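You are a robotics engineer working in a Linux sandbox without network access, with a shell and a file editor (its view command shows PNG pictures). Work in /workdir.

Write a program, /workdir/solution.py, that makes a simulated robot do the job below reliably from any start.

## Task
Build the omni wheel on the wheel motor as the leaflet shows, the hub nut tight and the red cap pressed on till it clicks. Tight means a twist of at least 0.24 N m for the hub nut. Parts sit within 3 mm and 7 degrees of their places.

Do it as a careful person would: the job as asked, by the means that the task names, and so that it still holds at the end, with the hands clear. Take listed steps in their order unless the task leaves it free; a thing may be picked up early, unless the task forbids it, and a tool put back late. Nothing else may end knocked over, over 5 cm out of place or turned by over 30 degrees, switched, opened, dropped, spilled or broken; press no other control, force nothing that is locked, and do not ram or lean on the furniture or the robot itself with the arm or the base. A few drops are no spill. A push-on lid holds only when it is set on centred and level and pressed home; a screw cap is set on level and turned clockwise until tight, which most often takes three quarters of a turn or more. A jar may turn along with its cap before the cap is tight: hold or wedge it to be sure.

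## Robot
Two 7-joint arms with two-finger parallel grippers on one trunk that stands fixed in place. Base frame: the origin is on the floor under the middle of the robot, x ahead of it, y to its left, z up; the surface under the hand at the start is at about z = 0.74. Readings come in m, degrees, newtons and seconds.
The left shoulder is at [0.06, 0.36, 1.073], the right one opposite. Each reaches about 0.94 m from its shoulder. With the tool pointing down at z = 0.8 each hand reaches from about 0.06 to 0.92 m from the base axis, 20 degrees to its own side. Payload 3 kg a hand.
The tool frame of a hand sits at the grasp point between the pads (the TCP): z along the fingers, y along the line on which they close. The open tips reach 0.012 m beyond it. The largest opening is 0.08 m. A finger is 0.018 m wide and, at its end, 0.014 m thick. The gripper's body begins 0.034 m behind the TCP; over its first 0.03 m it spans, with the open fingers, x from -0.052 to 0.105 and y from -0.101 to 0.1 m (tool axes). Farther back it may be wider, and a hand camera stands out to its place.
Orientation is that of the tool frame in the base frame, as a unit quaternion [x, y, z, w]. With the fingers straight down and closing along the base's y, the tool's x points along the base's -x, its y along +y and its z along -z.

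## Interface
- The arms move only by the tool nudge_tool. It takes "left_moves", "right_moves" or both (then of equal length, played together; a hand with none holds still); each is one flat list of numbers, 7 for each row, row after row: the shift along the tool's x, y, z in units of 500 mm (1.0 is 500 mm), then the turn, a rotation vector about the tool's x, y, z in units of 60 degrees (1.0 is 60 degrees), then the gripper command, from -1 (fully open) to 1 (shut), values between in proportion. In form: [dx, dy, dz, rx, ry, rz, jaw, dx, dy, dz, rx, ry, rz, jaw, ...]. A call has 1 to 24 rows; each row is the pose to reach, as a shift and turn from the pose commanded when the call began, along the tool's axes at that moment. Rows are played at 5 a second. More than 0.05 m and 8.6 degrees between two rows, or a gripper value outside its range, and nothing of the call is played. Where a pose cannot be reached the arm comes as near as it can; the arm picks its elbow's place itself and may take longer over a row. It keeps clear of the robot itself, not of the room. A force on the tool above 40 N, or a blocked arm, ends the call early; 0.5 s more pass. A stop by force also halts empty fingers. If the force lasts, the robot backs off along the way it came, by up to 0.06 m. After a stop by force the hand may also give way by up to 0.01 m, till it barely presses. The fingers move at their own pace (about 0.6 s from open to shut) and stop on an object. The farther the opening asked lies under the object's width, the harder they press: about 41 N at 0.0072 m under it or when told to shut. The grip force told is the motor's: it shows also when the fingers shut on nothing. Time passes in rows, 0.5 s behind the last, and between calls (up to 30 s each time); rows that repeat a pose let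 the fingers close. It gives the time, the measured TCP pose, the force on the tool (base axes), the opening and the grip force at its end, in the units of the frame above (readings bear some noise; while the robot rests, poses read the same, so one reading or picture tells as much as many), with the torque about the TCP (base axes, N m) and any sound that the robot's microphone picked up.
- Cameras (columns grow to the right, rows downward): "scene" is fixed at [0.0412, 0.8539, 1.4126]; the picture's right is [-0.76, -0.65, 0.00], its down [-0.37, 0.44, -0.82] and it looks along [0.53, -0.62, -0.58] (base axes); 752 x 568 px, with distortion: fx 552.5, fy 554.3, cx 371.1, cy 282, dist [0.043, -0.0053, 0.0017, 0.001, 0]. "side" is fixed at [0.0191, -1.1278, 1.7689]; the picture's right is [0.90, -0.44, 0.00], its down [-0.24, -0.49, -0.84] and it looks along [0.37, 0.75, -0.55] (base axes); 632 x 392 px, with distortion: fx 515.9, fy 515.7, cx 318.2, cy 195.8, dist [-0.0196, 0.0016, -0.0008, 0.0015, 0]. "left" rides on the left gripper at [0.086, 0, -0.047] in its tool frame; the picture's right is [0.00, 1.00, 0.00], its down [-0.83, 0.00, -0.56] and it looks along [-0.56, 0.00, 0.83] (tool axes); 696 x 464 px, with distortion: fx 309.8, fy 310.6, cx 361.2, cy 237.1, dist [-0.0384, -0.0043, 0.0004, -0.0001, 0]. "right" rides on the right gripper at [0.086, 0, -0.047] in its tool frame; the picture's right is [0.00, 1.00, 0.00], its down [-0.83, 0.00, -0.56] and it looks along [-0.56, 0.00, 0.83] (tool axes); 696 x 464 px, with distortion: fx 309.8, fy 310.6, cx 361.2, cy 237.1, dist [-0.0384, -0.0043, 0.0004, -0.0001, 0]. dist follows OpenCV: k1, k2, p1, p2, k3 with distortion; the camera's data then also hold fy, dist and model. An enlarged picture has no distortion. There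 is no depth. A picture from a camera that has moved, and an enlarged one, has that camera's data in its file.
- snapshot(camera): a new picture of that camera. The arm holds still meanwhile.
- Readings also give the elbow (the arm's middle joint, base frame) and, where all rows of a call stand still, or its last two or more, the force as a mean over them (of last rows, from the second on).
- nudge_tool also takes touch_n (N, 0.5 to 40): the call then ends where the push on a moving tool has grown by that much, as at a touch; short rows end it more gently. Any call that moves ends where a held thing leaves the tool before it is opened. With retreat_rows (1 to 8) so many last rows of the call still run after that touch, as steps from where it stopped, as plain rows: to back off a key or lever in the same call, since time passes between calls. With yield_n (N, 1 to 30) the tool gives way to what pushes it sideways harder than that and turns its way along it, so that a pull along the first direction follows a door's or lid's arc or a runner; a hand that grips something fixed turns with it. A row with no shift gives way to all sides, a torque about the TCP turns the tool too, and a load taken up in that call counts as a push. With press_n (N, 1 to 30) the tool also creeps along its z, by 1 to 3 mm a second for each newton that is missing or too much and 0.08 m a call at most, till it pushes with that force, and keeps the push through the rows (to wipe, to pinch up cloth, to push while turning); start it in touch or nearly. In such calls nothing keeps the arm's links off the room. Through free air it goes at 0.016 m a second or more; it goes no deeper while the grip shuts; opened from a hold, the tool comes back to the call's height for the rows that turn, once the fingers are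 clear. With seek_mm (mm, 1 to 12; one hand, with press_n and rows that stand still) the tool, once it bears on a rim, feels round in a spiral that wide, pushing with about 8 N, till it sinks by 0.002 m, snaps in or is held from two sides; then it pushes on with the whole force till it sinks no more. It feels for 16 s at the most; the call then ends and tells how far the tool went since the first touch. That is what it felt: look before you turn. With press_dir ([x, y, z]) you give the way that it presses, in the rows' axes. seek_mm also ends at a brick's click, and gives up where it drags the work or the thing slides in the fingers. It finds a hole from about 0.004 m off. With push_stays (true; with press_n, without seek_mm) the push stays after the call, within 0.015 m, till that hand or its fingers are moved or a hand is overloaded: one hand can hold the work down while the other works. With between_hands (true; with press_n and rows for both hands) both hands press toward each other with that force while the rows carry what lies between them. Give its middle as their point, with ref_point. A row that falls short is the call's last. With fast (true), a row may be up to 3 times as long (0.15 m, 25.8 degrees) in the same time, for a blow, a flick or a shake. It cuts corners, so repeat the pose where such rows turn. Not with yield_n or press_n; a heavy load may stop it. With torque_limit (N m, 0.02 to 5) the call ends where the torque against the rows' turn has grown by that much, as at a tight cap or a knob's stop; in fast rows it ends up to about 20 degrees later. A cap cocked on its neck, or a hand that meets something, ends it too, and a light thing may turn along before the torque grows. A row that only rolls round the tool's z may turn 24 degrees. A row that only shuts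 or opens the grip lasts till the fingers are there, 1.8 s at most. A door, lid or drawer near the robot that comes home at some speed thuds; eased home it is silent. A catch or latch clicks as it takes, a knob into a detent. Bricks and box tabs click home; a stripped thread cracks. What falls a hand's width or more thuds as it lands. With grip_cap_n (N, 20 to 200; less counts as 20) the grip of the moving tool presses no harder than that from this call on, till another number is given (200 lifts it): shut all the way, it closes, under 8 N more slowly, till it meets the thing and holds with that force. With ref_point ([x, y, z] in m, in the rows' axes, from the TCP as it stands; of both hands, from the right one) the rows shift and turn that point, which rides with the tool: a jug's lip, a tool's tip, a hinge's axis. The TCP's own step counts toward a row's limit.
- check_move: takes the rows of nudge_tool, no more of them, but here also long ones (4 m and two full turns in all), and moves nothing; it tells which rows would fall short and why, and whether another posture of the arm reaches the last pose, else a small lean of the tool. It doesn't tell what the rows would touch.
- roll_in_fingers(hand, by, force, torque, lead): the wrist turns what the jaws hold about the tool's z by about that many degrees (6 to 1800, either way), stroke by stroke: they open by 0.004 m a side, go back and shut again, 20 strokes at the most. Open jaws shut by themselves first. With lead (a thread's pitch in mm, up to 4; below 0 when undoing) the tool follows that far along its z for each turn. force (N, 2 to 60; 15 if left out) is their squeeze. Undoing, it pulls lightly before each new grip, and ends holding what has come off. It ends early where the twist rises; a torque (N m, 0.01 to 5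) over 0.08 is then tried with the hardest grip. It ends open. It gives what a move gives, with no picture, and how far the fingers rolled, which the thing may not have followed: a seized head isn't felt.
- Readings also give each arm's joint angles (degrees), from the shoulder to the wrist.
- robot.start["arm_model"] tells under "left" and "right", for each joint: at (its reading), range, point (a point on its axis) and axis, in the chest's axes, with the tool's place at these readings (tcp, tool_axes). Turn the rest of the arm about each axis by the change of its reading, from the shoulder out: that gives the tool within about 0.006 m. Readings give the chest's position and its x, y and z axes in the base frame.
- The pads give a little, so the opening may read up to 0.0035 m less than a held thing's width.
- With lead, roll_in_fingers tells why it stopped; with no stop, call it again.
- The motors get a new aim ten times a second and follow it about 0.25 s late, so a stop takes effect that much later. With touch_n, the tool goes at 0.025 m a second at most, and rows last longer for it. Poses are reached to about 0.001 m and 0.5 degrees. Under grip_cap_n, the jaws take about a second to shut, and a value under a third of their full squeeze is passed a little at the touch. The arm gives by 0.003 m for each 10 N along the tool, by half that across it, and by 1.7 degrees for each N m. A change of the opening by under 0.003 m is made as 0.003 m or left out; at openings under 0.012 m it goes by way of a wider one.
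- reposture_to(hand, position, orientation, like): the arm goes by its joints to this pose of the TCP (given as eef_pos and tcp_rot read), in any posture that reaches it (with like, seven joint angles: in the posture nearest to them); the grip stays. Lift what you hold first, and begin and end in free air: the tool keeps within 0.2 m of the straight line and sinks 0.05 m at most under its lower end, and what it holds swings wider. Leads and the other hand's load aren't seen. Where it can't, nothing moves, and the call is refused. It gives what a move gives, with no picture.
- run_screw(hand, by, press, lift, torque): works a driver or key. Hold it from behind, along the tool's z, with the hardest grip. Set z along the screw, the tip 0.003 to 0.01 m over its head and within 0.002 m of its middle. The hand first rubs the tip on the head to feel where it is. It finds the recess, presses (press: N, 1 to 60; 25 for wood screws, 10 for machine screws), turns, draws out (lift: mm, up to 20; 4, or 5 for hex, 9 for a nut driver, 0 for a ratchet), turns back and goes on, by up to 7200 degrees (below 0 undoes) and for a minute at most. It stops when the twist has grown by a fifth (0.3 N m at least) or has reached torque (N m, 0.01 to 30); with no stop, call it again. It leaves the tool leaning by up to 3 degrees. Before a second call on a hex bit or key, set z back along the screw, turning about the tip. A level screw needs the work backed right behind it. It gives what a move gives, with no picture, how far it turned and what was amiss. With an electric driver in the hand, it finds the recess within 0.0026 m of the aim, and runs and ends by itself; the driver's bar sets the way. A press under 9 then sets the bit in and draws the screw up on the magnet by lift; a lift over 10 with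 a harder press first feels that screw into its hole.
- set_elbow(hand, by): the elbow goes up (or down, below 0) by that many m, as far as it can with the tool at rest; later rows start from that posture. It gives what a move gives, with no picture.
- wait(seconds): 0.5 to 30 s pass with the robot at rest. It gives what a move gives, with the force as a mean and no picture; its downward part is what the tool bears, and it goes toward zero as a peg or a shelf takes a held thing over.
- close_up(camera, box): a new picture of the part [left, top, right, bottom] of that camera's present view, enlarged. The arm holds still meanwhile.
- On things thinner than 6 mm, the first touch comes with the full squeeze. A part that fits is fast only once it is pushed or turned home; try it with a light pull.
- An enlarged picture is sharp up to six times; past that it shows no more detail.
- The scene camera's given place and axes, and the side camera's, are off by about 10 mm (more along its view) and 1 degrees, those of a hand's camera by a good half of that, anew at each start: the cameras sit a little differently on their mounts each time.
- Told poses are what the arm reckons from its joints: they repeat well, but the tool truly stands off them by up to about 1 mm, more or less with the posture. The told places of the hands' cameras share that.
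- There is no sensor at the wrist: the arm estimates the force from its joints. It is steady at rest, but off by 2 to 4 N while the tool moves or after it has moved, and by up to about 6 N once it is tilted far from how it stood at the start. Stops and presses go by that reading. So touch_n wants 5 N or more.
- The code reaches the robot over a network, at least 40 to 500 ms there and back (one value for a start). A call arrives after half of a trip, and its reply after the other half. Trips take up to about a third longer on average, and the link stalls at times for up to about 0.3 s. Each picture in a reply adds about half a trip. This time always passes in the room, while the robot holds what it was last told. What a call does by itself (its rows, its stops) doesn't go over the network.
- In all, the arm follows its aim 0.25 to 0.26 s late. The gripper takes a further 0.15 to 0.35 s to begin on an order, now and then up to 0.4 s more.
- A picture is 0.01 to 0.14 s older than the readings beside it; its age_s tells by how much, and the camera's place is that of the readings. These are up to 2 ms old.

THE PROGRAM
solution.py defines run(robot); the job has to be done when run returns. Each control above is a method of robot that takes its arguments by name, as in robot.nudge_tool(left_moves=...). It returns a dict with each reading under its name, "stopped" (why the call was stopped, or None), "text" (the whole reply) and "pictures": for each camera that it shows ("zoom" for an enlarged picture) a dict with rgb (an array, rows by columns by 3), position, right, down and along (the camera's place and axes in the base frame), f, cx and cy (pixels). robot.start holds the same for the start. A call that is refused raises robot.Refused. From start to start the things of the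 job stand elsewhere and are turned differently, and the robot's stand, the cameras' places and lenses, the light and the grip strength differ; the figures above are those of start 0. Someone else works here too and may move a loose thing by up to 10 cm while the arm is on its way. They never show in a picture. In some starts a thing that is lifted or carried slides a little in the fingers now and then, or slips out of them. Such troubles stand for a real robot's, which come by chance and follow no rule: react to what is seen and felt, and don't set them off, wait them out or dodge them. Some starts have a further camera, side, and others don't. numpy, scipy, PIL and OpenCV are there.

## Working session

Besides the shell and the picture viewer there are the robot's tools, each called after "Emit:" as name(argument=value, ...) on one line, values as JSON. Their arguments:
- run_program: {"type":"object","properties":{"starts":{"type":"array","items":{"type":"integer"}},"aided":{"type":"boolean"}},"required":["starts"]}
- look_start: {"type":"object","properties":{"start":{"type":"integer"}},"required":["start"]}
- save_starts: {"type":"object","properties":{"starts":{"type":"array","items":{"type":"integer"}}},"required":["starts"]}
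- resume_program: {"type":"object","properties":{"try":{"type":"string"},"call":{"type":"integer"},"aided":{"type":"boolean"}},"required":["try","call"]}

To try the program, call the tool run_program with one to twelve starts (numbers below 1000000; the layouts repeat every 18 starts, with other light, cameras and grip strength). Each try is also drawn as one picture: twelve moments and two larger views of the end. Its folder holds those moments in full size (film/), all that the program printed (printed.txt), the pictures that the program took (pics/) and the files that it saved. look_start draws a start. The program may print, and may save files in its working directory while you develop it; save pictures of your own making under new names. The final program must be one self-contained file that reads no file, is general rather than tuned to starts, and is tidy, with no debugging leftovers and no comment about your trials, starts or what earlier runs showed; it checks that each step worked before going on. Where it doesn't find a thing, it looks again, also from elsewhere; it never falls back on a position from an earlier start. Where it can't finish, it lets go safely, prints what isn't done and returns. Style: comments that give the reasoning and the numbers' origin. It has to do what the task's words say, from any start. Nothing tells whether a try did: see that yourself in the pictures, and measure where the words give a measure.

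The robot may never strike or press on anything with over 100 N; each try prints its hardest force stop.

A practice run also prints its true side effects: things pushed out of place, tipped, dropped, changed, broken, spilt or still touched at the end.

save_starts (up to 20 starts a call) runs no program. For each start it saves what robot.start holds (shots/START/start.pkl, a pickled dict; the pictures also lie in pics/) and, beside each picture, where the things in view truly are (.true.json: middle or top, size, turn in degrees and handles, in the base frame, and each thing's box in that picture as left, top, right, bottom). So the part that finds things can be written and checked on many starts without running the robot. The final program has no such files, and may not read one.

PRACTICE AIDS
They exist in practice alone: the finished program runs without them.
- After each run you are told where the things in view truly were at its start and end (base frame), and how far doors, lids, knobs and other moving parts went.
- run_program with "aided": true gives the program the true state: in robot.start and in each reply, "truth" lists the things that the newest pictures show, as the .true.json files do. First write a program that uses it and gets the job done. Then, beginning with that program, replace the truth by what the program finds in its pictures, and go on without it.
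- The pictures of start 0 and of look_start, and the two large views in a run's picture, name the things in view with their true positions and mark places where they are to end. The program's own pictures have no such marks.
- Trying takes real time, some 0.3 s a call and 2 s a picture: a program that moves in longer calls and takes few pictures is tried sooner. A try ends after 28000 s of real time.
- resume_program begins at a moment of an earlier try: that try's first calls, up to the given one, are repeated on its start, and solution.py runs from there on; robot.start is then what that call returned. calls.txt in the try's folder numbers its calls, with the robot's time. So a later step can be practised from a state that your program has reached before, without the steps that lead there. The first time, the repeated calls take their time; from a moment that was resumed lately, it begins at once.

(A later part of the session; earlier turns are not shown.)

```bash
cd /workdir; cat src/e_find.py src/f_arm.py
```

```text
# --------------------------------------------------------------------------
# Finding things on the bench by their hue
# --------------------------------------------------------------------------

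# Hues are log(red / green) and log(blue / green), less the bench top's own. That takes
# out both the light and the camera's cast. The last number is how far a hue may stray.
BENCH_HUE = (0.0, 0.0, 0.09)
GREY = (-0.09, 0.24, 0.11)
HUES = {"blue plate": (-0.55, 0.76, 0.25), "orange plate": (0.58, -0.57, 0.25),
        "nut": (0.17, -0.75, 0.28), "cap": (1.0, 0.12, 0.35)}

# Per thing: the height (mm) of the face that shows most, half its length and width (one
# number: a radius), and the turn after which it looks the same.
FOOTPRINTS = {"motor": (8, (55, 55), 180), "rack": (15, (64, 130), 180), "block": (16, (42, 20), 180),
              "blue plate": (10, (72,), 180), "white plate": (14, (72,), 180), "orange plate": (5, (72,), 180),
              "spacer": (8, (14,), 0), "nut": (9, (17,), 0), "cap": (12, (11,), 0)}
BENCH_GRID = 4 * MM
BENCH_X, BENCH_Y = np.arange(0.16, 1.1, BENCH_GRID), np.arange(-0.8, 0.9, BENCH_GRID)  # within the arms' reach


def hue_picture(view):
    log = np.log(cv2.GaussianBlur(view.rgb.astype(np.float32), (0, 0), 1.0) + 6)
    return log[..., ::2] - log[..., 1:2]


def bench_points(z):
    return np.stack(np.meshgrid(BENCH_X, BENCH_Y, [z], indexing="ij"), -1)[:, :, 0]


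def bench_hue(view, bench_z):
    """The hue that most of the bench's middle has in this camera."""
    points = bench_points(bench_z)[::3, ::3].reshape(-1, 3)
    points = points[(np.abs(points[:, 0] - 0.6) < 0.2) & (np.abs(points[:, 1] - 0.1) < 0.5)]
    return np.median(sample(hue_picture(view), view.project(points[view.sees(points)])[0][None])[0], axis=0)


def likeness(hues, model):
    """0..1, near 1 within the model's stray and near 0 beyond twice that."""
    return np.exp(-0.25 * (((hues - model[:2]) ** 2).sum(-1) / model[2] ** 2) ** 2).astype(np.float32)


def footprint(half, yaw, grown):
    reach = int((np.linalg.norm(half) + 20) * MM / BENCH_GRID)
    line = np.arange(-reach, reach + 1) * BENCH_GRID / MM
    flat = np.stack(np.meshgrid(line, line, indexing="ij"), -1) @ turn("z", yaw)[:2, :2]
    if len(half) == 1:
        return np.float32(np.linalg.norm(flat, axis=2) <= half[0] + grown)
    return np.float32((np.abs(flat) <= np.add(half, grown)).all(2))


def patches(view, hues, model, z, half, most=4):
    """Where a patch of this hue and size lies at height z, with other hues round it: (merit, x, y, yaw)."""
    points = bench_points(z)
    seen = view.sees(points[::2, ::2].reshape(-1, 3)).reshape(points[::2, ::2].shape[:2])
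    seen = cv2.resize(np.float32(seen), points.shape[1::-1])
    own = sample(likeness(hues, model), view.project(points)[0]) * seen
    yaws = [0] if len(half) == 1 else np.arange(0, 180, 7.5)
    merits = []
    for yaw in yaws:
        inner = footprint(half, yaw, 0)
        rim = footprint(half, yaw, 16) - footprint(half, yaw, 5)
        merits.append(cv2.filter2D(own, -1, inner / inner.sum())
                      * cv2.filter2D(0.5 + 0.5 * seen - own, -1, rim / rim.sum()) ** 2)
    merit, best_yaw = np.max(merits, axis=0), np.argmax(merits, axis=0)
    found = []
    while len(found) < most and merit.max() > 0.1:
        cell = np.unravel_index(merit.argmax(), merit.shape)
        found.append((float(merit[cell]), *points[cell][:2], yaws[best_yaw[cell]]))
        merit[np.linalg.norm(points - points[cell], axis=2) < (max(half) + 8) * MM] = 0
    return found


def candidates(name, view, hues, bench_z):
    """Rough poses of the thing standing on the bench, with their merits."""
    height, half, _ = FOOTPRINTS[name]
    return [(merit, shift(x, y, bench_z) @ turn("z", yaw))
            for merit, x, y, yaw in patches(view, hues, HUES.get(name, GREY), bench_z + height * MM, half)]


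def pin_down(name, shape, rough, view, radius, spread, blinds=()):
    """Search round a rough pose on the bench, through all turns that its footprint leaves open."""
    _, half, period = FOOTPRINTS[name]
    if len(half) == 1:
        yaws = np.arange(0, 60, 3) if period else [0]
    else:
        yaws = np.arange(-12, 13, 3) if name != "rack" else np.arange(-6, 7, 1.5)
    grid = (1.5 if max(half) < 30 else 2.5) * MM
    T, support = search(shape, [rough @ turn("z", yaw) for yaw in yaws], disc_of_shifts(radius, grid), grid,
                        view, spread, blinds)
    # A star repeats every 60 degrees and the motor's foot every 90; the two dowel holes settle it.
    if name in PLATE_HEIGHT or name == "motor":
        holes = Shape(1.0)
        for side in (-1, 1):
            holes.ring(4.4, PLATE_HEIGHT.get(name, FLANGE_TOP), side * DOWEL_RADIUS_ON_HUB)
        T = max((T @ turn("z", yaw) for yaw in ((0, 90) if name == "motor" else (0, 60, 120))),
                key=lambda T: edge_support(holes, T, [view], within=0.8 * MM))
        T, support = fit(shape, T, [view], spread, blinds)
    return T, support


# --------------------------------------------------------------------------
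# The arms
# --------------------------------------------------------------------------

FINGERS_DOWN = turn("y", 180)  # the camera is then on the robot's side
WIDE_OPEN = 0.08
ROW_SHIFT, ROW_TURN = 0.04, 8.0  # a little under the 0.05 m and 8.6 degrees that a row may have
ROWS_A_CALL = 24
GIVE = np.array([0.15, 0.15, 0.3]) * MM  # of the arm, for each newton along the tool's axes


class Trouble(Exception):
    """A step did not go as planned; the text says what was seen or felt."""


def hand_pose(at, yaw=0.0, pitch=0.0, roll=0.0):
    """Fingers down and turned by yaw. A pitch over 0 leans the wrist away from the camera's side."""
    return shift(*at) @ turn("z", yaw) @ turn("x", roll) @ turn("y", pitch) @ FINGERS_DOWN


def lean_and_yaw(T):
    """A tool pose as a lean (rotation vector) of a hand that points down with some yaw."""
    axis = np.cross(-UP, T[:3, 2])
    lean = unit(axis) * np.arctan2(np.linalg.norm(axis), -T[2, 2])
    return lean, heading(-Rotation.from_rotvec(-lean).apply(T[:3, 0].copy()))


class Joints:
    """An arm's kinematics, for many postures at once."""

    def __init__(self, model, chest):
        self.rest = np.radians(model["at"])
        self.low, self.high = np.radians(model["range"]).T
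        self.points = carry(chest, model["point"])
        self.axes = unit(np.array(model["axis"]) @ chest[:3, :3].T)
        axes = Rotation.from_matrix(np.array(model["tool_axes"]).T).as_matrix()
        self.tool = chest @ pose(axes, model["tcp"])

    def forward(self, q):
        """Tool poses, Jacobians and the joints' places."""
        T = np.tile(np.eye(4), (len(q), 1, 1))
        points, axes = [], []
        for point, axis, angle in zip(self.points, self.axes, (q - self.rest).T):
            points.append(T[:, :3, :3] @ point + T[:, :3, 3])
            axes.append(T[:, :3, :3] @ axis)
            hinge = np.tile(np.eye(4), (len(q), 1, 1))
            hinge[:, :3, :3] = Rotation.from_rotvec(angle[:, None] * axis).as_matrix()
            hinge[:, :3, 3] = point - hinge[:, :3, :3] @ point
            T = T @ hinge
        T, points, axes = T @ self.tool, np.stack(points, 1), np.stack(axes, 1)
        jacobian = np.concatenate([np.cross(axes, T[:, None, :3, 3] - points), axes], 2)
        return T, jacobian.transpose(0, 2, 1), points

    def follow(self, q, paths):
        """Track paths (way, step, 4, 4) by least joint motion, as the arm roughly does.

        Gives each way's strain: 0 is easy, and it grows near a joint's end, near a
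        stretched or lined-up posture, and steeply where a pose is missed."""
        q, strain = np.tile(q, (len(paths), 1)), np.zeros(len(paths))
        weights = np.array([1, 1, 1, 0.3, 0.3, 0.3])  # a radian counts like 0.3 m
        for goal in paths.transpose(1, 0, 2, 3):
            for _ in range(4):
                T, jacobian, _ = self.forward(q)
                twist = Rotation.from_matrix(goal[:, :3, :3] @ T[:, :3, :3].transpose(0, 2, 1)).as_rotvec()
                miss = np.c_[goal[:, :3, 3] - T[:, :3, 3], twist] * weights
                room = np.degrees(np.minimum(q - self.low, self.high - q))
                jacobian = jacobian * weights[:, None]
                eased = jacobian.transpose(0, 2, 1) * np.clip(room / 25, 0.1, 1)[:, :, None]
                step = eased @ np.linalg.solve(jacobian @ eased + 1e-4 * np.eye(6), miss[:, :, None])
                q = np.clip(q + step[:, :, 0].clip(-0.3, 0.3), self.low, self.high)
            agility = np.linalg.svd(jacobian, compute_uv=False)[:, -1]
            strain = np.maximum(strain, (np.clip(1 - room / 20, 0, 1) ** 2).sum(1)
                                + np.clip(1 - agility / 0.09, 0, 1) ** 2 + np.linalg.norm(miss, axis=1) / 0.004)
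        return strain


class Arm:
    """One arm: its last readings, and the pose it was told, from which a call's rows count."""

    def __init__(self, robot, side):
        self.robot, self.side = robot, side
        self.outward = 1 if side == "left" else -1
        chest = pose(np.array(robot.start["chest axes"]).T, robot.start["chest position"])
        self.joints = Joints(robot.start["arm_model"][side], chest)
        self.shoulder = self.joints.points[0]
        self.read(robot.start)
        self.aim, self.jaw = self.tool, self.opening
        self.lens = dict(robot.start["pictures"][side])
        self.picture_size = np.array(self.lens.pop("rgb").shape[1::-1])
        self.mount = CAMERA_MOUNT  # the camera's pose in the tool frame, till it is measured
        self.load, self.hold = None, None  # the part in the fingers, and its pose in the tool frame

    def read(self, reply):
        def value(name):
            return np.array(reply[f"{self.side}_{name}"], float)

        self.tool = pose(Rotation.from_quat(value("tcp_rot")).as_matrix(), value("eef_pos"))
        self.force, self.moment = value("contact_force"), value("moment")
        self.opening, self.squeeze = float(value("opening")), float(value("gripper_force"))
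        self.angles = np.radians(value("joint angles"))
        self.text = reply["text"]

    def bearing(self, point):
        return heading(np.asarray(point) - self.shoulder)

    def wound_yaw(self, T):
        """Lean and yaw, the yaw within the one turn that the wrist's last joint covers."""
        lean, yaw = lean_and_yaw(T)
        middle = self.bearing(T[:3, 3] - 0.2 * T[:3, 2]) - 45 * self.outward
        return lean, middle + wrapped(yaw - middle)

    def between(self, A, B, fractions):
        """Poses on the straight way from A to B, turning the way round that the wrist allows."""
        (lean_a, yaw_a), (lean_b, yaw_b) = self.wound_yaw(A), self.wound_yaw(B)
        t = np.asarray(fractions)[:, None]
        poses = np.tile(np.eye(4), (len(t), 1, 1))
        yaws = Rotation.from_rotvec(np.radians(yaw_a + t * (yaw_b - yaw_a)) * UP)
        poses[:, :3, :3] = (Rotation.from_rotvec(lean_a + t * (lean_b - lean_a)) * yaws).as_matrix()
        poses = poses @ FINGERS_DOWN
        poses[:, :3, 3] = A[:3, 3] + t * (B[:3, 3] - A[:3, 3])
        return poses

    def rows_between(self, A, B, step=ROW_SHIFT):
        (lean_a, yaw_a), (lean_b, yaw_b) = self.wound_yaw(A), self.wound_yaw(B)
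        tip, spin = np.degrees(np.linalg.norm(lean_b - lean_a)), abs(yaw_b - yaw_a)
        count = int(max(apart(A, B)[0] / step, np.hypot(tip, spin + 0.4 * tip) / ROW_TURN)) + 1
        return list(self.between(A, B, np.arange(1, count + 1) / count))

    def strain(self, routes):
        """The strain of each route (a list of poses, all equally long) from where the arm is."""
        steps = np.arange(1, 13) / 12
        return self.joints.follow(self.angles, np.array([
            np.concatenate([self.between(A, B, steps) for A, B in zip([self.tool, *route], route)])
            for route in routes]))

    def moves(self, poses, jaws):
        rows = []
        for T, jaw in zip(poses, jaws):
            step = step_between(np.eye(4), inv(self.aim) @ T)
            rows += [*(step[:3] / 0.5), *(np.degrees(step[3:]) / 60), np.clip(1 - 2 * jaw / WIDE_OPEN, -1, 1)]
        return {f"{self.side}_moves": [float(number) for number in rows]}

    def reaches(self, route):
        """The robot's own verdict on a route."""
        each = ROWS_A_CALL // len(route)
        poses = [T for A, B in zip([self.aim, *route], route)
                 for T in self.between(A, B, np.arange(1, each + 1) / each)]
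        return "fall short" not in self.robot.check_move(**self.moves(poses, [self.jaw] * len(poses)))["text"]

    def play(self, poses, jaws=None, **options):
        """Play rows, in as many calls as it takes. Gives why the robot stopped, or None."""
        jaws = [self.jaw] * len(poses) if jaws is None else jaws
        for first in range(0, len(poses), ROWS_A_CALL):
            rows = slice(first, first + ROWS_A_CALL)
            reply = self.robot.nudge_tool(**self.moves(poses[rows], jaws[rows]), **options)
            self.read(reply)
            self.aim, self.jaw = poses[rows][-1], jaws[rows][-1]
            distance, angle = apart(self.aim, self.tool)
            slack = 2 * MM + GIVE[2] * np.linalg.norm(self.force)
            if reply["stopped"] or "press_n" in options or distance > slack or angle > 1.5:
                self.aim = self.tool
                return reply["stopped"] or (None if "press_n" in options else "the arm fell short")
            if np.linalg.norm(self.force) < 6:  # in free air the readings correct the reckoned aim bit by bit
                self.aim = nudged(self.aim, 0.3 * step_between(self.aim, self.tool))
        return None

    def go(self, *route, jaw=None, step=ROW_SHIFT):
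        """Through free air, from pose to pose."""
        self.jaw = self.jaw if jaw is None else jaw
        rows = []
        for A, B in zip([self.aim, *route], route):
            rows += rows[-1:] + self.rows_between(A, B, step)  # a corner's row comes twice, or it is cut
        stopped = self.play(rows)
        if stopped:
            raise Trouble(f"the {self.side} arm stopped on its way: {stopped}")

    def home_in(self, T, **options):
        """A short move that counts from where the hand is, so it makes up for the arm's lag."""
        self.aim = self.tool
        return self.play(self.rows_between(self.aim, T, 0.006), **options)

    def feel_down(self, T, touch=8):
        """Down to T and up to 4 mm past it, slowly at the end, till it touches. Gives the height over T."""
        self.aim, near = self.tool, raised(T, min(4 * MM, self.tool[2, 3] - T[2, 3]))
        rows = self.rows_between(self.aim, near, 5 * MM) + self.rows_between(near, raised(T, -4 * MM), 1.4 * MM)
        self.play(rows, touch_n=touch)
        return self.tool[2, 3] - T[2, 3]

    def press_down(self, force, rows, **options):
        down = [float(number) for number in self.aim[:3, :3].T @ -UP]
        self.play([self.aim] * rows, press_n=force, press_dir=down, **options)

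    def set_jaw(self, opening, **options):
        self.play([self.aim] * 2, [opening] * 2, **options)

    def rest(self, seconds=0.5):
        self.read(self.robot.wait(seconds=seconds))

    def looking_at(self, point, distance, yaw, pitch=0.0, roll=0.0):
        """The tool pose that has the point in the middle of the picture."""
        T = hand_pose((0, 0, 0), yaw, pitch, roll)
        return shift(*(point - carry(T @ self.mount, [0, 0, distance]))) @ T

    def picture(self, points=None):
        """A picture from this hand: the whole view, or the part round the points, enlarged."""
        if points is None:
            picture = self.robot.snapshot(camera=self.side)["pictures"][self.side]
        else:
            lens, size = self.lens, self.picture_size
            local = carry(inv(self.tool @ self.mount), points)
            flat = (local[:, :2] / local[:, 2:].clip(0.01)).clip(-1.5, 1.5)
            flat *= 1 + lens["dist"][0] * (flat ** 2).sum(1, keepdims=True)
            pixels = (flat * lens["f"] + [lens["cx"], lens["cy"]]).clip(0, size)
            half = size * np.clip((np.ptp(pixels, axis=0) / size).max(), 1 / 6, 0.98) / 2  # sharp up to six times
            middle = ((pixels.min(0) + pixels.max(0)) / 2).clip(half, size - half)
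            box = [int(edge) for edge in (*(middle - half), *(middle + half))]
            picture = self.robot.close_up(camera=self.side, box=box)["pictures"]["zoom"]
        view = View(picture)
        # The picture tells the hand's axes with one more digit than the readings do.
        self.tool = pose((view.camera @ inv(CAMERA_MOUNT))[:3, :3], self.tool[:3, 3])
        view.camera = self.tool @ self.mount
        view.blinds = [(finger_solids(self.opening), self.tool)]
        return view


def ball(centre, radius):
    """A few points that span a ball, to say what a picture should show."""
    return np.asarray(centre) + radius * np.r_[np.eye(3), -np.eye(3)]
```

```bash
cd /workdir; cat src/g_bench.py
```

```text
# --------------------------------------------------------------------------
# The bench: what stands where, and how the hands get about
# --------------------------------------------------------------------------

KIT = ("block", "rack", *PLATE_HEIGHT, *RING_HEIGHT)
ON_BENCH = leeway([10, 10, 1.5], [0.3, 0.3, 10])
FOUND = 0.5  # edge support from which a fit is believed


@dataclass(eq=False)
class Thing:
    kind: str
    pose: np.ndarray
    holder: "Thing" = None  # the rack, block or motor that it sits on

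    @property
    def shape(self):
        return SHAPES[self.kind]

    @property
    def at(self):
        return self.pose[:3, 3]


def filled(kind):
    """The thing's shape, a rack or block with all that belongs in it."""
    shape = Shape().add(SHAPES[kind], np.eye(4))
    part, places = CONTENTS.get(kind, (None, []))
    for place in places:
        shape.add(SHAPES[part], place)
    return shape


def span(shape, T, margin):
    """Points that a picture has to show to have the shape in it, with a margin."""
    return (carry(T, shape.corners)[:, None] + ball(np.zeros(3), margin)).reshape(-1, 3)


class Bench:
    def __init__(self, robot):
        self.robot = robot
        self.arms = [Arm(robot, "left"), Arm(robot, "right")]
        self.z = 0.74  # as the task gives it, till the motor's foot is measured
        self.things = []
        self.motor = None
        self.hues = {}  # of the bench top, for each hand's camera
        self.unparked = list(self.arms)

    def loose(self, kind):
        return [thing for thing in self.things if thing.kind == kind and thing.holder is not self.motor]

    def on(self, holder):
        return [thing for thing in self.things if thing.holder is holder]

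    def blinds(self, *but):
        return [(thing.shape, thing.pose) for thing in self.things if thing not in but]

    def cloud(self, *but):
        return np.concatenate([np.zeros((0, 3))] + [carry(T, shape.cloud) for shape, T in self.blinds(*but)])

    def move(self, thing, T):
        """Note a new pose; what sits on the thing goes along."""
        change = T @ inv(thing.pose)
        for each in (thing, *self.on(thing)):
            each.pose = change @ each.pose

    def forget(self, thing):
        self.things = [each for each in self.things if thing not in (each, each.holder)]

    def clearance(self, shape, T, cloud, most=0.03):
        """How far the shape at T keeps from the cloud and the bench top, up to `most`."""
        local = carry(inv(T), cloud)
        near = ((local > shape.corners.min(0) - most) & (local < shape.corners.max(0) + most)).all(1)
        return min(shape.distance(local[near]).min(initial=most), carry(T, shape.corners)[:, 2].min() - self.z)

    # ---- getting about

    def route(self, arm, goal):
        """Up, across and down, no higher than it takes to pass everything by 2 cm."""
        cloud = self.cloud()
        hand = Shape().add(HAND_BODY, np.eye(4), False).add(finger_solids(arm.opening), np.eye(4), False)
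        if arm.load:
            low, high = arm.load.shape.corners.min(0) / MM, arm.load.shape.corners.max(0) / MM
            hand.box(*np.c_[low, high].ravel(), frame=arm.hold)
        start = arm.aim
        for z in min(start[2, 3], goal[2, 3]) + np.arange(0, 0.35, 0.02):
            A, B = (raised(T, max(z - T[2, 3], 0)) for T in (start, goal))
            if all(self.clearance(hand, T, cloud) > 0.02 for T in [A, *arm.rows_between(A, B, 0.02)][::-1]):
                break
        return [T for T, height in ((A, z - start[2, 3]), (B, z - goal[2, 3])) if height > MM] + [goal]

    def make_room(self, arm):
        for other in self.unparked:
            if other is not arm:
                self.park(other)

    def in_reach(self, arm, route):
        self.make_room(arm)
        return arm.reaches(route)

    def travel(self, arm, goal, jaw=None):
        self.make_room(arm)
        self.unparked = [arm]
        arm.go(*self.route(arm, goal), jaw=jaw)

    def park(self, arm):
        """Beside its own shoulder, out of the other arm's way and high above the bench."""
        rest = hand_pose((arm.shoulder[0] + 0.3, arm.shoulder[1] + 0.19 * arm.outward, self.z + 0.36), 20 * arm.outward)
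        arm.go(*self.route(arm, rest))
        self.unparked = [other for other in self.unparked if other is not arm]

    def look_from_above(self, arm, point, distance, yaws=range(0, 360, 45)):
        """Bring the hand's camera to an easy pose that looks down on the point. False if there is none."""
        cloud = self.cloud()
        poses = [arm.looking_at(point, distance, arm.bearing(point) + yaw, pitch) for yaw in yaws for pitch in (-15, 0, 20)]
        poses = [T for T in poses if self.clearance(HAND_BODY, T, cloud, 0.06) > 0.05]
        if poses:
            strain = arm.strain([[T] for T in poses])
            cost = strain + [apart(arm.tool, T)[1] / 400 + angle_between((T @ arm.mount)[:3, 2], -UP) / 100
                             for T in poses]
            for best in np.argsort(cost)[:3]:
                if strain[best] < 1.2 and self.in_reach(arm, [poses[best]]):
                    self.travel(arm, poses[best], None if arm.load else WIDE_OPEN)
                    return True
        return False

    # ---- finding things

    def overview(self, arm):
        """The hand camera's whole view, and its hues against the bench top's."""
        view = arm.picture()
        hues = hue_picture(view)
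        if arm not in self.hues:
            self.hues[arm] = bench_hue(view, self.z)
        return view, hues - self.hues[arm]

    def spot(self, arm, kind, view, hues, spread=ON_BENCH):
        """Enlarge the likeliest patches till the thing's edges fit one. Gives the thing or None."""
        shape = filled(kind)
        view.blinds, own = view.blinds + self.blinds(), view.blinds
        guesses = candidates(kind, view, hues, self.z)
        view.blinds = own
        for merit, rough in guesses[:3]:
            if merit < 0.6 * guesses[0][0] or merit < (0.15 if kind in PLATE_HEIGHT else 0.4):
                break
            if view.sees(carry(rough, shape.cloud), self.blinds()).mean() < 0.8:
                continue
            zoom = arm.picture(span(shape, rough, 0.015))
            T, support = pin_down(kind, shape, rough, zoom, 0.025, spread, self.blinds())
            note("spot", kind, f"merit {merit:.2f} support {support:.2f}", T, see=(zoom, [(shape, T)]))
            if support > FOUND:
                thing = Thing(kind, T)
                self.things.append(thing)
                self.count_contents(thing, zoom)
                return thing
        return None

    def count_contents(self, holder, view):
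        kind, places = CONTENTS.get(holder.kind, (None, []))
        for place in places:
            T, support = fit(SHAPES[kind], holder.pose @ place, [view], leeway([0.5] * 3, [1] * 3), self.blinds(), MM)
            note("  holds", kind, f"{support:.2f}")
            if support > 0.3:
                self.things.append(Thing(kind, holder.pose @ place, holder))

    def survey(self, kinds, about=None):
        """Look for these things, first round a point and then all over the bench. Gives those not found."""
        kinds = list(kinds)
        points = [self.motor.at + (x, y, 0) for x in (0, 0.15, -0.2) for y in (-0.2, 0.25, 0)]
        if about is not None:
            points = [np.r_[about[:2], self.z]] + sorted(points, key=lambda point: np.linalg.norm(point - about))
        for point in points:
            for arm in sorted(self.arms, key=lambda arm: np.linalg.norm(point - arm.shoulder)
                              - 0.1 * (arm in self.unparked)):
                if kinds and self.look_from_above(arm, point, 0.45):
                    view, hues = self.overview(arm)
                    kinds = [kind for kind in kinds if not self.spot(arm, kind, view, hues)]
                    break
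        return kinds

    def find_motor_and_leaflet(self):
        """From high up near the robot, where nothing on the bench can be in the way."""
        leaflet, unknown_mount = None, leeway([20, 20, 10], [1, 1, 10])
        for sideways in (0.2, 0.05, 0.4):
            for arm in self.arms:
                self.travel(arm, hand_pose((0.42, sideways * arm.outward, self.z + 0.4), pitch=4), WIDE_OPEN)
                view, hues = self.overview(arm)
                self.motor = self.motor or self.spot(arm, "motor", view, hues, unknown_mount)
                if self.motor and not leaflet:
                    guesses = [shift(*self.motor.at) @ shift(0.2) @ turn("z", yaw) for yaw in range(-30, 31, 3)]
                    T, support = search(SHAPES["leaflet"], guesses, disc_of_shifts(0.3, 8 * MM), 8 * MM, view,
                                        unknown_mount)
                    note("leaflet", f"{support:.2f}", T)
                    if support > 0.8:
                        self.things.append(Thing("leaflet", T))
                        return
        if not self.motor:
            raise Trouble("the motor is not to be seen")

    def calibrate(self, arm):
        """Measure how the camera sits on the hand: the motor tells which way is up, the fingers the rest."""
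        for yaws in ([0], [-45], [45]):
            if not self.look_from_above(arm, self.motor.at + 0.06 * UP, 0.3, yaws):
                continue
            arm.rest()
            motor_view = arm.picture(span(self.motor.shape, self.motor.pose, 0.025))
            finger_view = arm.picture(carry(arm.tool, [[0, -0.07, 0], [0, 0.07, 0]]))
            motor, support = pin_down("motor", self.motor.shape, self.motor.pose, motor_view, 0.035,
                                      leeway([20, 20, 10], [1, 1, 10]))
            level = nudged(np.eye(4), np.r_[0, 0, 0, np.cross(motor[:3, 2], UP)])
            camera = pose(level[:3, :3] @ motor_view.camera[:3, :3], motor_view.eye)
            finger_view.camera, finger_view.blinds = camera, []
            ray = unit(arm.tool[:3, 3] - finger_view.eye)
            across = np.array([camera[:3, 0], np.cross(ray, camera[:3, 0])])
            tool, finger_support = search(finger_edges(arm.opening),
                                          [shift(*(ray * depth * MM)) @ arm.tool for depth in range(-20, 21, 2)],
                                          disc_of_shifts(0.02, MM, across), MM, finger_view,
                                          leeway([10] * 3, [0.01, 0.01, 1]), keep=5)
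            note("calibrate", arm.side, f"{support:.2f} {finger_support:.2f}",
                 see=(finger_view, [(finger_edges(arm.opening), tool)]))
            if min(support, finger_support) > 0.65:
                arm.mount = inv(tool) @ camera
                motor = arm.tool @ arm.mount @ inv(motor_view.camera) @ motor
                self.motor.pose = shift(*motor[:3, 3]) @ turn("z", heading(motor[:3, 0]))
                self.z = motor[2, 3]
                note("  mount", (step_between(CAMERA_MOUNT, arm.mount) * [1e3, 1e3, 1e3, 57, 57, 57]).round(2), motor)
                return
        raise Trouble(f"the {arm.side} camera can't be measured in")
```

```bash
cd /workdir; cat src/h_plan.py src/i_build.py
```

```text
# --------------------------------------------------------------------------
# Choosing the hand and the grip
# --------------------------------------------------------------------------

@dataclass
class Grip:
    tool: np.ndarray  # in the part's frame
    width: float
    opening: float
    cost: float = 0.0


def tips_at(frame, pitch=0.0):
    """The tool pose whose lowest finger corner is level with the frame's origin, the pads over it."""
    sin, cos = np.sin(np.radians(pitch)), np.cos(np.radians(pitch))
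    return frame @ hand_pose((3 * MM * sin, 0, FINGERTIP * cos + 8.8 * MM * abs(sin)), pitch=pitch)


def grips_for(kind):
    if kind == "roller":
        # By the rubber's end faces, just above the pins. The palm then lies along the wheel's rim,
        # clear of the shaft, and the fingers centre the roller in its gap.
        return [Grip(tips_at(inv(LYING) @ shift(z=2.8 * MM) @ turn("z", 90)), 36 * MM, 46 * MM)]
    if kind == "dowel":
        # The hand leans, or its palm would come down on the shaft.
        return [Grip(tips_at(shift(side * 4.8 * MM, 0, (DOWEL_HALF - 19) * MM), side * 16), 8 * MM, 26 * MM, cost)
                for side, cost in ((1, 0), (-1, 0.8))]
    if kind in PLATE_HEIGHT:
        # By a spoke's neck, the hub on the camera's side: the shaft then rises in front of the palm.
        low = 0.6 if kind == "orange plate" else PLATE_HEIGHT[kind] - 10.5
        return [Grip(tips_at(turn("z", FIRST_SPOKE[kind] + spoke) @ shift(38.4 * MM, 0, low * MM)), 9 * MM, 15 * MM)
                for spoke in (0, 60, 120)]
    low, width = {"spacer": 1.5, "nut": 1.5, "cap": 4}[kind], RING_WIDTH[kind] * MM
    return [Grip(tips_at(shift(z=low * MM), pitch), width, width + 14 * MM, abs(pitch) / 30)
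            for pitch in (0, 25, 40)]


def symmetries(kind):
    """The turns after which the part looks the same and stands the same way up."""
    if kind == "roller":
        return [np.eye(4), turn("x", 180)]
    return [turn("z", yaw) for yaw in range(0, 360, 180 if kind in PLATE_HEIGHT else 15)]


@dataclass
class Plan:
    arm: Arm
    part: Thing
    grip: Grip
    pick: np.ndarray  # the tool's pose in the part's frame, with the symmetry that suits
    goal: np.ndarray  # the pose that the part, as gripped, is to get
    cost: float


def crowding(bench, T, opening, cloud):
    """The cost of a hand coming down to T: infinite where it would touch, 0 with a centimetre to spare."""
    body = min(bench.clearance(HAND_BODY, raised(T, height), cloud, 0.012) for height in (0, 0.025, 0.05, 0.08))
    above_tips = cloud[cloud[:, 2] > carry(T, finger_solids(opening, 0).corners)[:, 2].min() + 2 * MM]
    fingers = bench.clearance(finger_solids(opening, 0), raised(T, 2 * MM), above_tips, 2 * MM)
    if body < 2.5 * MM or fingers < 0.3 * MM:
        return np.inf
    return (1 - body / 0.012) ** 2 + (1 - fingers / (2 * MM)) ** 2


def in_line_with_shaft(bench, T):
    """The hand's camera can't tell a dowel from the shaft behind it, nor see one behind the shaft."""
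    return abs(carry(inv(T), bench.motor.at)[1]) < 9 * MM


def make_plan(bench, parts, goals, upright_only=False):
    """The easiest way for either hand to bring one of the parts to one of the goals, or None."""
    kind = parts[0].kind
    clouds = {part: bench.cloud(part) for part in parts}
    plans = []
    for grip in grips_for(kind)[:1 if upright_only else None]:
        picks = [(crowding(bench, part.pose @ S @ grip.tool, grip.opening, clouds[part]), part, S @ grip.tool)
                 for part in parts for S in symmetries(kind)]
        places = [(crowding(bench, goal @ S @ grip.tool, grip.width + 5 * MM, clouds[parts[0]])
                   + (kind == "dowel" and in_line_with_shaft(bench, goal @ S @ grip.tool)), goal @ S)
                  for goal in goals for S in symmetries(kind)]
        for arm in bench.arms:
            def awkward(T):
                return (arm.wound_yaw(T)[1] - arm.bearing(T[:3, 3]) + 45 * arm.outward) / 200

            starts = [(cost, part, pick, awkward(part.pose @ pick)) for cost, part, pick in picks if cost < np.inf]
            ends = [(cost, goal, awkward(goal @ grip.tool)) for cost, goal in places if cost < np.inf]
            # Each hand takes from its own end of the rack, which leaves the other what it can reach.
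            plans += [Plan(arm, part, grip, pick, goal, grip.cost + first + second + 0.3 * (a * a + b * b)
                           + 0.3 * abs(a - b) + 0.4 * (arm not in bench.unparked)
                           + 1.5 * np.linalg.norm(part.at - arm.shoulder))
                      for first, part, pick, a in starts for second, goal, b in ends]
    ranked = []
    for arm in bench.arms:
        own = sorted((plan for plan in plans if plan.arm is arm), key=lambda plan: plan.cost)
        own = own[:40] + own[40::max(len(own) // 60, 1)]
        routes = [[raised(plan.part.pose @ plan.pick, 0.15), plan.part.pose @ plan.pick,
                   raised(plan.goal @ plan.grip.tool, 0.1), plan.goal @ plan.grip.tool] for plan in own]
        if routes:
            ranked += [(plan.cost + 2 * strain, plan, route)
                       for plan, route, strain in zip(own, routes, arm.strain(routes)) if strain < 1.5]
    for cost, plan, route in sorted(ranked, key=lambda item: item[0])[:12]:
        if bench.in_reach(plan.arm, route):
            note("plan", kind, plan.arm.side, f"cost {cost:.2f} of {len(ranked)}",
                 *(f"{lean_and_yaw(T)[1]:.0f}/{angle_between(T[:3, 2], -UP):.0f}" for T in route[1::2]))
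            return plan
    return None


# --------------------------------------------------------------------------
# Building the wheel
# --------------------------------------------------------------------------

DOWEL_DEPTH = 10.0
NOTCH_DEPTH = 3.0  # from a plate's top down to a seated roller's axis


class Builder:
    def __init__(self, robot):
        self.robot = robot
        self.bench = Bench(robot)

    def get_ready(self):
        bench = self.bench
        bench.find_motor_and_leaflet()
        for arm in bench.arms:
            bench.calibrate(arm)
        bench.survey(KIT)

    # ---- where things go

    def built(self, kind):
        return [thing for thing in self.bench.on(self.bench.motor) if thing.kind == kind]

    def top_plate(self):
        return next((thing for kind in reversed(PLATE_HEIGHT) for thing in self.built(kind)), None)

    def seats(self, kind):
        """The free places for the next part of this kind."""
        motor, plate = self.bench.motor.pose, self.top_plate()
        if kind == "dowel":
            seats = [motor @ shift(side * DOWEL_RADIUS_ON_HUB * MM, 0, (FLANGE_TOP - DOWEL_DEPTH + DOWEL_HALF) * MM)
                     for side in (-1, 1)]
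        elif kind == "roller":
            seats = [plate.pose @ turn("z", FIRST_SPOKE[plate.kind] + 30 + gap)
                     @ shift(ROLLER_CIRCLE * MM, 0, (PLATE_HEIGHT[plate.kind] - NOTCH_DEPTH) * MM)
                     @ turn("z", 90) @ LYING for gap in range(0, 360, 60)]
        else:
            heights = {**PLATE_HEIGHT, **RING_HEIGHT}
            below = sum(list(heights.values())[:list(heights).index(kind)])
            seats = [motor @ shift(z=(FLANGE_TOP + below) * MM)]
        return [seat for seat in seats
                if all(np.linalg.norm(seat[:3, 3] - thing.at) > 0.012 for thing in self.built(kind))]

    # ---- picking up

    def confirm(self, arm, part):
        """Measure the part from just above it. False if it isn't there any more."""
        bench, holder = self.bench, part.holder
        arm.rest()
        view = arm.picture(span(part.shape, part.pose, 0.035 if holder else 0.012))
        if holder:
            shape = Shape().add(holder.shape, np.eye(4))
            for each in bench.on(holder):
                shape.add(each.shape, inv(holder.pose) @ each.pose)
            T, support = search(shape, [holder.pose], disc_of_shifts(5 * MM, MM), MM, view,
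                                leeway([3, 3, 2], [0.1, 0.1, 1]), bench.blinds(holder, *bench.on(holder)), keep=1)
            note("  holder", f"{support:.2f}", T, see=(view, [(shape, T)]))
            if support < FOUND:
                return False
            bench.move(holder, T)
            play = leeway([0.2, 0.2, 1], [0.5] * 3, part.pose) if part.kind == "roller" else leeway([0.3, 0.3, 0.1], [0.5] * 3)
            T, support = fit(part.shape, part.pose, [view], play, bench.blinds(part), MM)
        else:
            T, support = search(part.shape, [part.pose], disc_of_shifts(8 * MM, MM), MM, view,
                                leeway([3, 3, 2], [0.1, 0.1, 3]), bench.blinds(part), keep=2)
        note("  confirm", f"{support:.2f}", T, "moved", (step_between(part.pose, T)[:3] / MM).round(1),
             see=(view, [(part.shape, T)]))
        if support < 0.4:
            return False
        part.pose = T
        return True

    def pick_up(self, plan):
        bench, arm, part, grip = self.bench, plan.arm, plan.part, plan.grip
        bench.travel(arm, raised(part.pose @ plan.pick, 0.04), grip.opening)
        if not self.confirm(arm, part):
            raise Trouble(f"the {part.kind} isn't where it was")
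        target = part.pose @ plan.pick
        arm.home_in(raised(target, 0.025))
        arm.home_in(raised(target, 0.012))
        touched = arm.home_in(target, touch_n=7)
        note("  down", touched, (step_between(target, arm.tool)[:3] / MM).round(1), arm.force)
        arm.set_jaw(0, grip_cap_n=GRIP)
        note("  grip", f"{arm.opening / MM:.1f} {arm.squeeze}", (step_between(target, arm.tool)[:3] / MM).round(1), arm.force)
        if abs(arm.opening - grip.width + 1.5 * MM) > 3 * MM:
            raise Trouble(f"the fingers shut to {arm.opening / MM:.0f} mm on the {part.kind}")
        hold = inv(arm.tool) @ part.pose @ plan.pick @ inv(grip.tool)
        # The fingers centre and square the part; only the shifts along the pads and the pitch stay.
        arm.load, arm.hold = part, nudged(inv(grip.tool), step_between(inv(grip.tool), hold) * [1, 0, 1, 0, 1, 0])
        bench.things.remove(part)
        arm.go(raised(arm.aim, 0.03), step=0.01)

    # ---- setting down

    def measure_hold(self, arm):
        part = arm.load
        expected = arm.tool @ arm.hold
        view = arm.picture(span(part.shape, expected, 0.008))
        T, support = fit(part.shape, expected, [view], leeway([1, 0.2, 1], [0.5, 2, 0.5], arm.tool), self.bench.blinds())
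        note("  hold", f"{support:.2f}", (step_between(arm.hold, inv(arm.tool) @ T) * [1e3, 1e3, 1e3, 57, 57, 57]).round(1),
             see=(view, [(part.shape, T)]))
        arm.hold = inv(arm.tool) @ T

    def measure_wheel(self, arm):
        """Fit the motor, or the top plate and the shaft, in a new picture."""
        bench, plate = self.bench, self.top_plate()
        base = plate or bench.motor
        shape = Shape().add(base.shape, np.eye(4))
        view = arm.picture(span(shape, base.pose, 0.003))
        if arm.load:
            view.blinds.append((arm.load.shape, arm.tool @ arm.hold))
        T, support = fit(shape, levelled(base.pose), [view], leeway([2, 2, 1.5], [0.1, 0.1, 1.5]), bench.blinds(base))
        note("  wheel", base.kind, f"{support:.2f}", T, see=(view, [(shape, T)]))
        change = T @ inv(base.pose)
        bench.move(bench.motor, shift(*(T[:3, 3] - base.at)) @ bench.motor.pose)
        base.pose = T
        return change, view

    def set_in(self, plan):
        bench, arm, part = self.bench, plan.arm, plan.part
        kind, goal = part.kind, plan.goal
        entry = {"dowel": DOWEL_DEPTH * MM, "roller": (NOTCH_DEPTH + 2) * MM}.get(
            kind, bench.motor.at[2] + SHAFT_TOP * MM - goal[2, 3])
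        bench.travel(arm, raised(goal @ inv(arm.hold), entry + 0.022))
        arm.rest()
        self.measure_hold(arm)
        goal = self.measure_wheel(arm)[0] @ goal
        target = goal @ inv(arm.hold)
        for gap in (0.011, 0.003):
            arm.home_in(raised(target, entry + gap))
            note("  above", (step_between(raised(target, entry + gap), arm.tool)[:3] / MM).round(1), arm.force)
        arm.feel_down(target)
        note("  in", (step_between(target, arm.tool)[:3] / MM).round(1), arm.force)
        if arm.tool[2, 3] - target[2, 3] > entry - 3 * MM:
            arm.press_down(8, 2, seek_mm=2.5)
            note("  seek", (step_between(target, arm.tool)[:3] / MM).round(1), arm.force)
        if kind == "nut":
            return self.tighten(plan, target)
        if kind == "cap":
            arm.press_down(28, 10)
            note("  press", (step_between(target, arm.tool)[:3] / MM).round(1), arm.force)
        part.pose, part.holder = goal, bench.motor
        self.let_go(plan)
        arm.rest()
        _, view = self.measure_wheel(arm)
        T, support = fit(part.shape, part.pose, [view], leeway([1, 1, 2], [2, 2, 2]), bench.blinds(part))
        note("  seated", f"{support:.2f}", (step_between(np.eye(4), inv(part.pose) @ T) * [1e3, 1e3, 1e3, 57, 57, 57]).round(1),
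             see=(view, [(part.shape, T)]))

    def let_go(self, plan):
        arm = plan.arm
        arm.set_jaw(plan.grip.width + 5 * MM)
        self.bench.things.append(plan.part)
        arm.load = None
        arm.go(raised(arm.aim, 0.04), step=0.015)

    def tighten(self, plan, target):
        arm, part = plan.arm, plan.part
        for _ in range(6):
            reply = self.robot.roll_in_fingers(hand=arm.side, by=540, force=25, torque=0.3, lead=2)
            arm.read(reply)
            arm.aim, arm.jaw = arm.tool, arm.opening
            note("  roll", reply["stopped"], (step_between(target, arm.tool)[:3] / MM).round(1), arm.force, arm.moment, arm.opening)
            view = arm.picture(ball(arm.tool[:3, 3] - 0.01 * UP, 0.03))
            T, support = search(part.shape, [raised(plan.goal, z * MM) for z in range(-2, 20)], disc_of_shifts(MM, MM), MM, view, leeway([.5, .5, 2], [1, 1, .1]))
            note("  nut at", T, support, see=(view, [(part.shape, T)]))
            if reply["stopped"]:
                break
        part.pose, part.holder = plan.goal, self.bench.motor
        self.let_go(plan)

    def add(self, kind):
        plan = make_plan(self.bench, self.bench.loose(kind), self.seats(kind), upright_only=kind == "nut")
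        if not plan:
            raise Trouble(f"no hand can bring the {kind} to its place")
        self.pick_up(plan)
        self.set_in(plan)


GRIP = 40
STEPS = ["dowel"] * 2 + ["blue plate"] + ["roller"] * 2 + ["white plate"] + ["roller"] * 2 + ["orange plate", "spacer", "nut", "cap"]


def run(robot):
    builder = Builder(robot)
    builder.get_ready()
    for kind in STEPS:
        checkpoint(builder)
        builder.add(kind)
```

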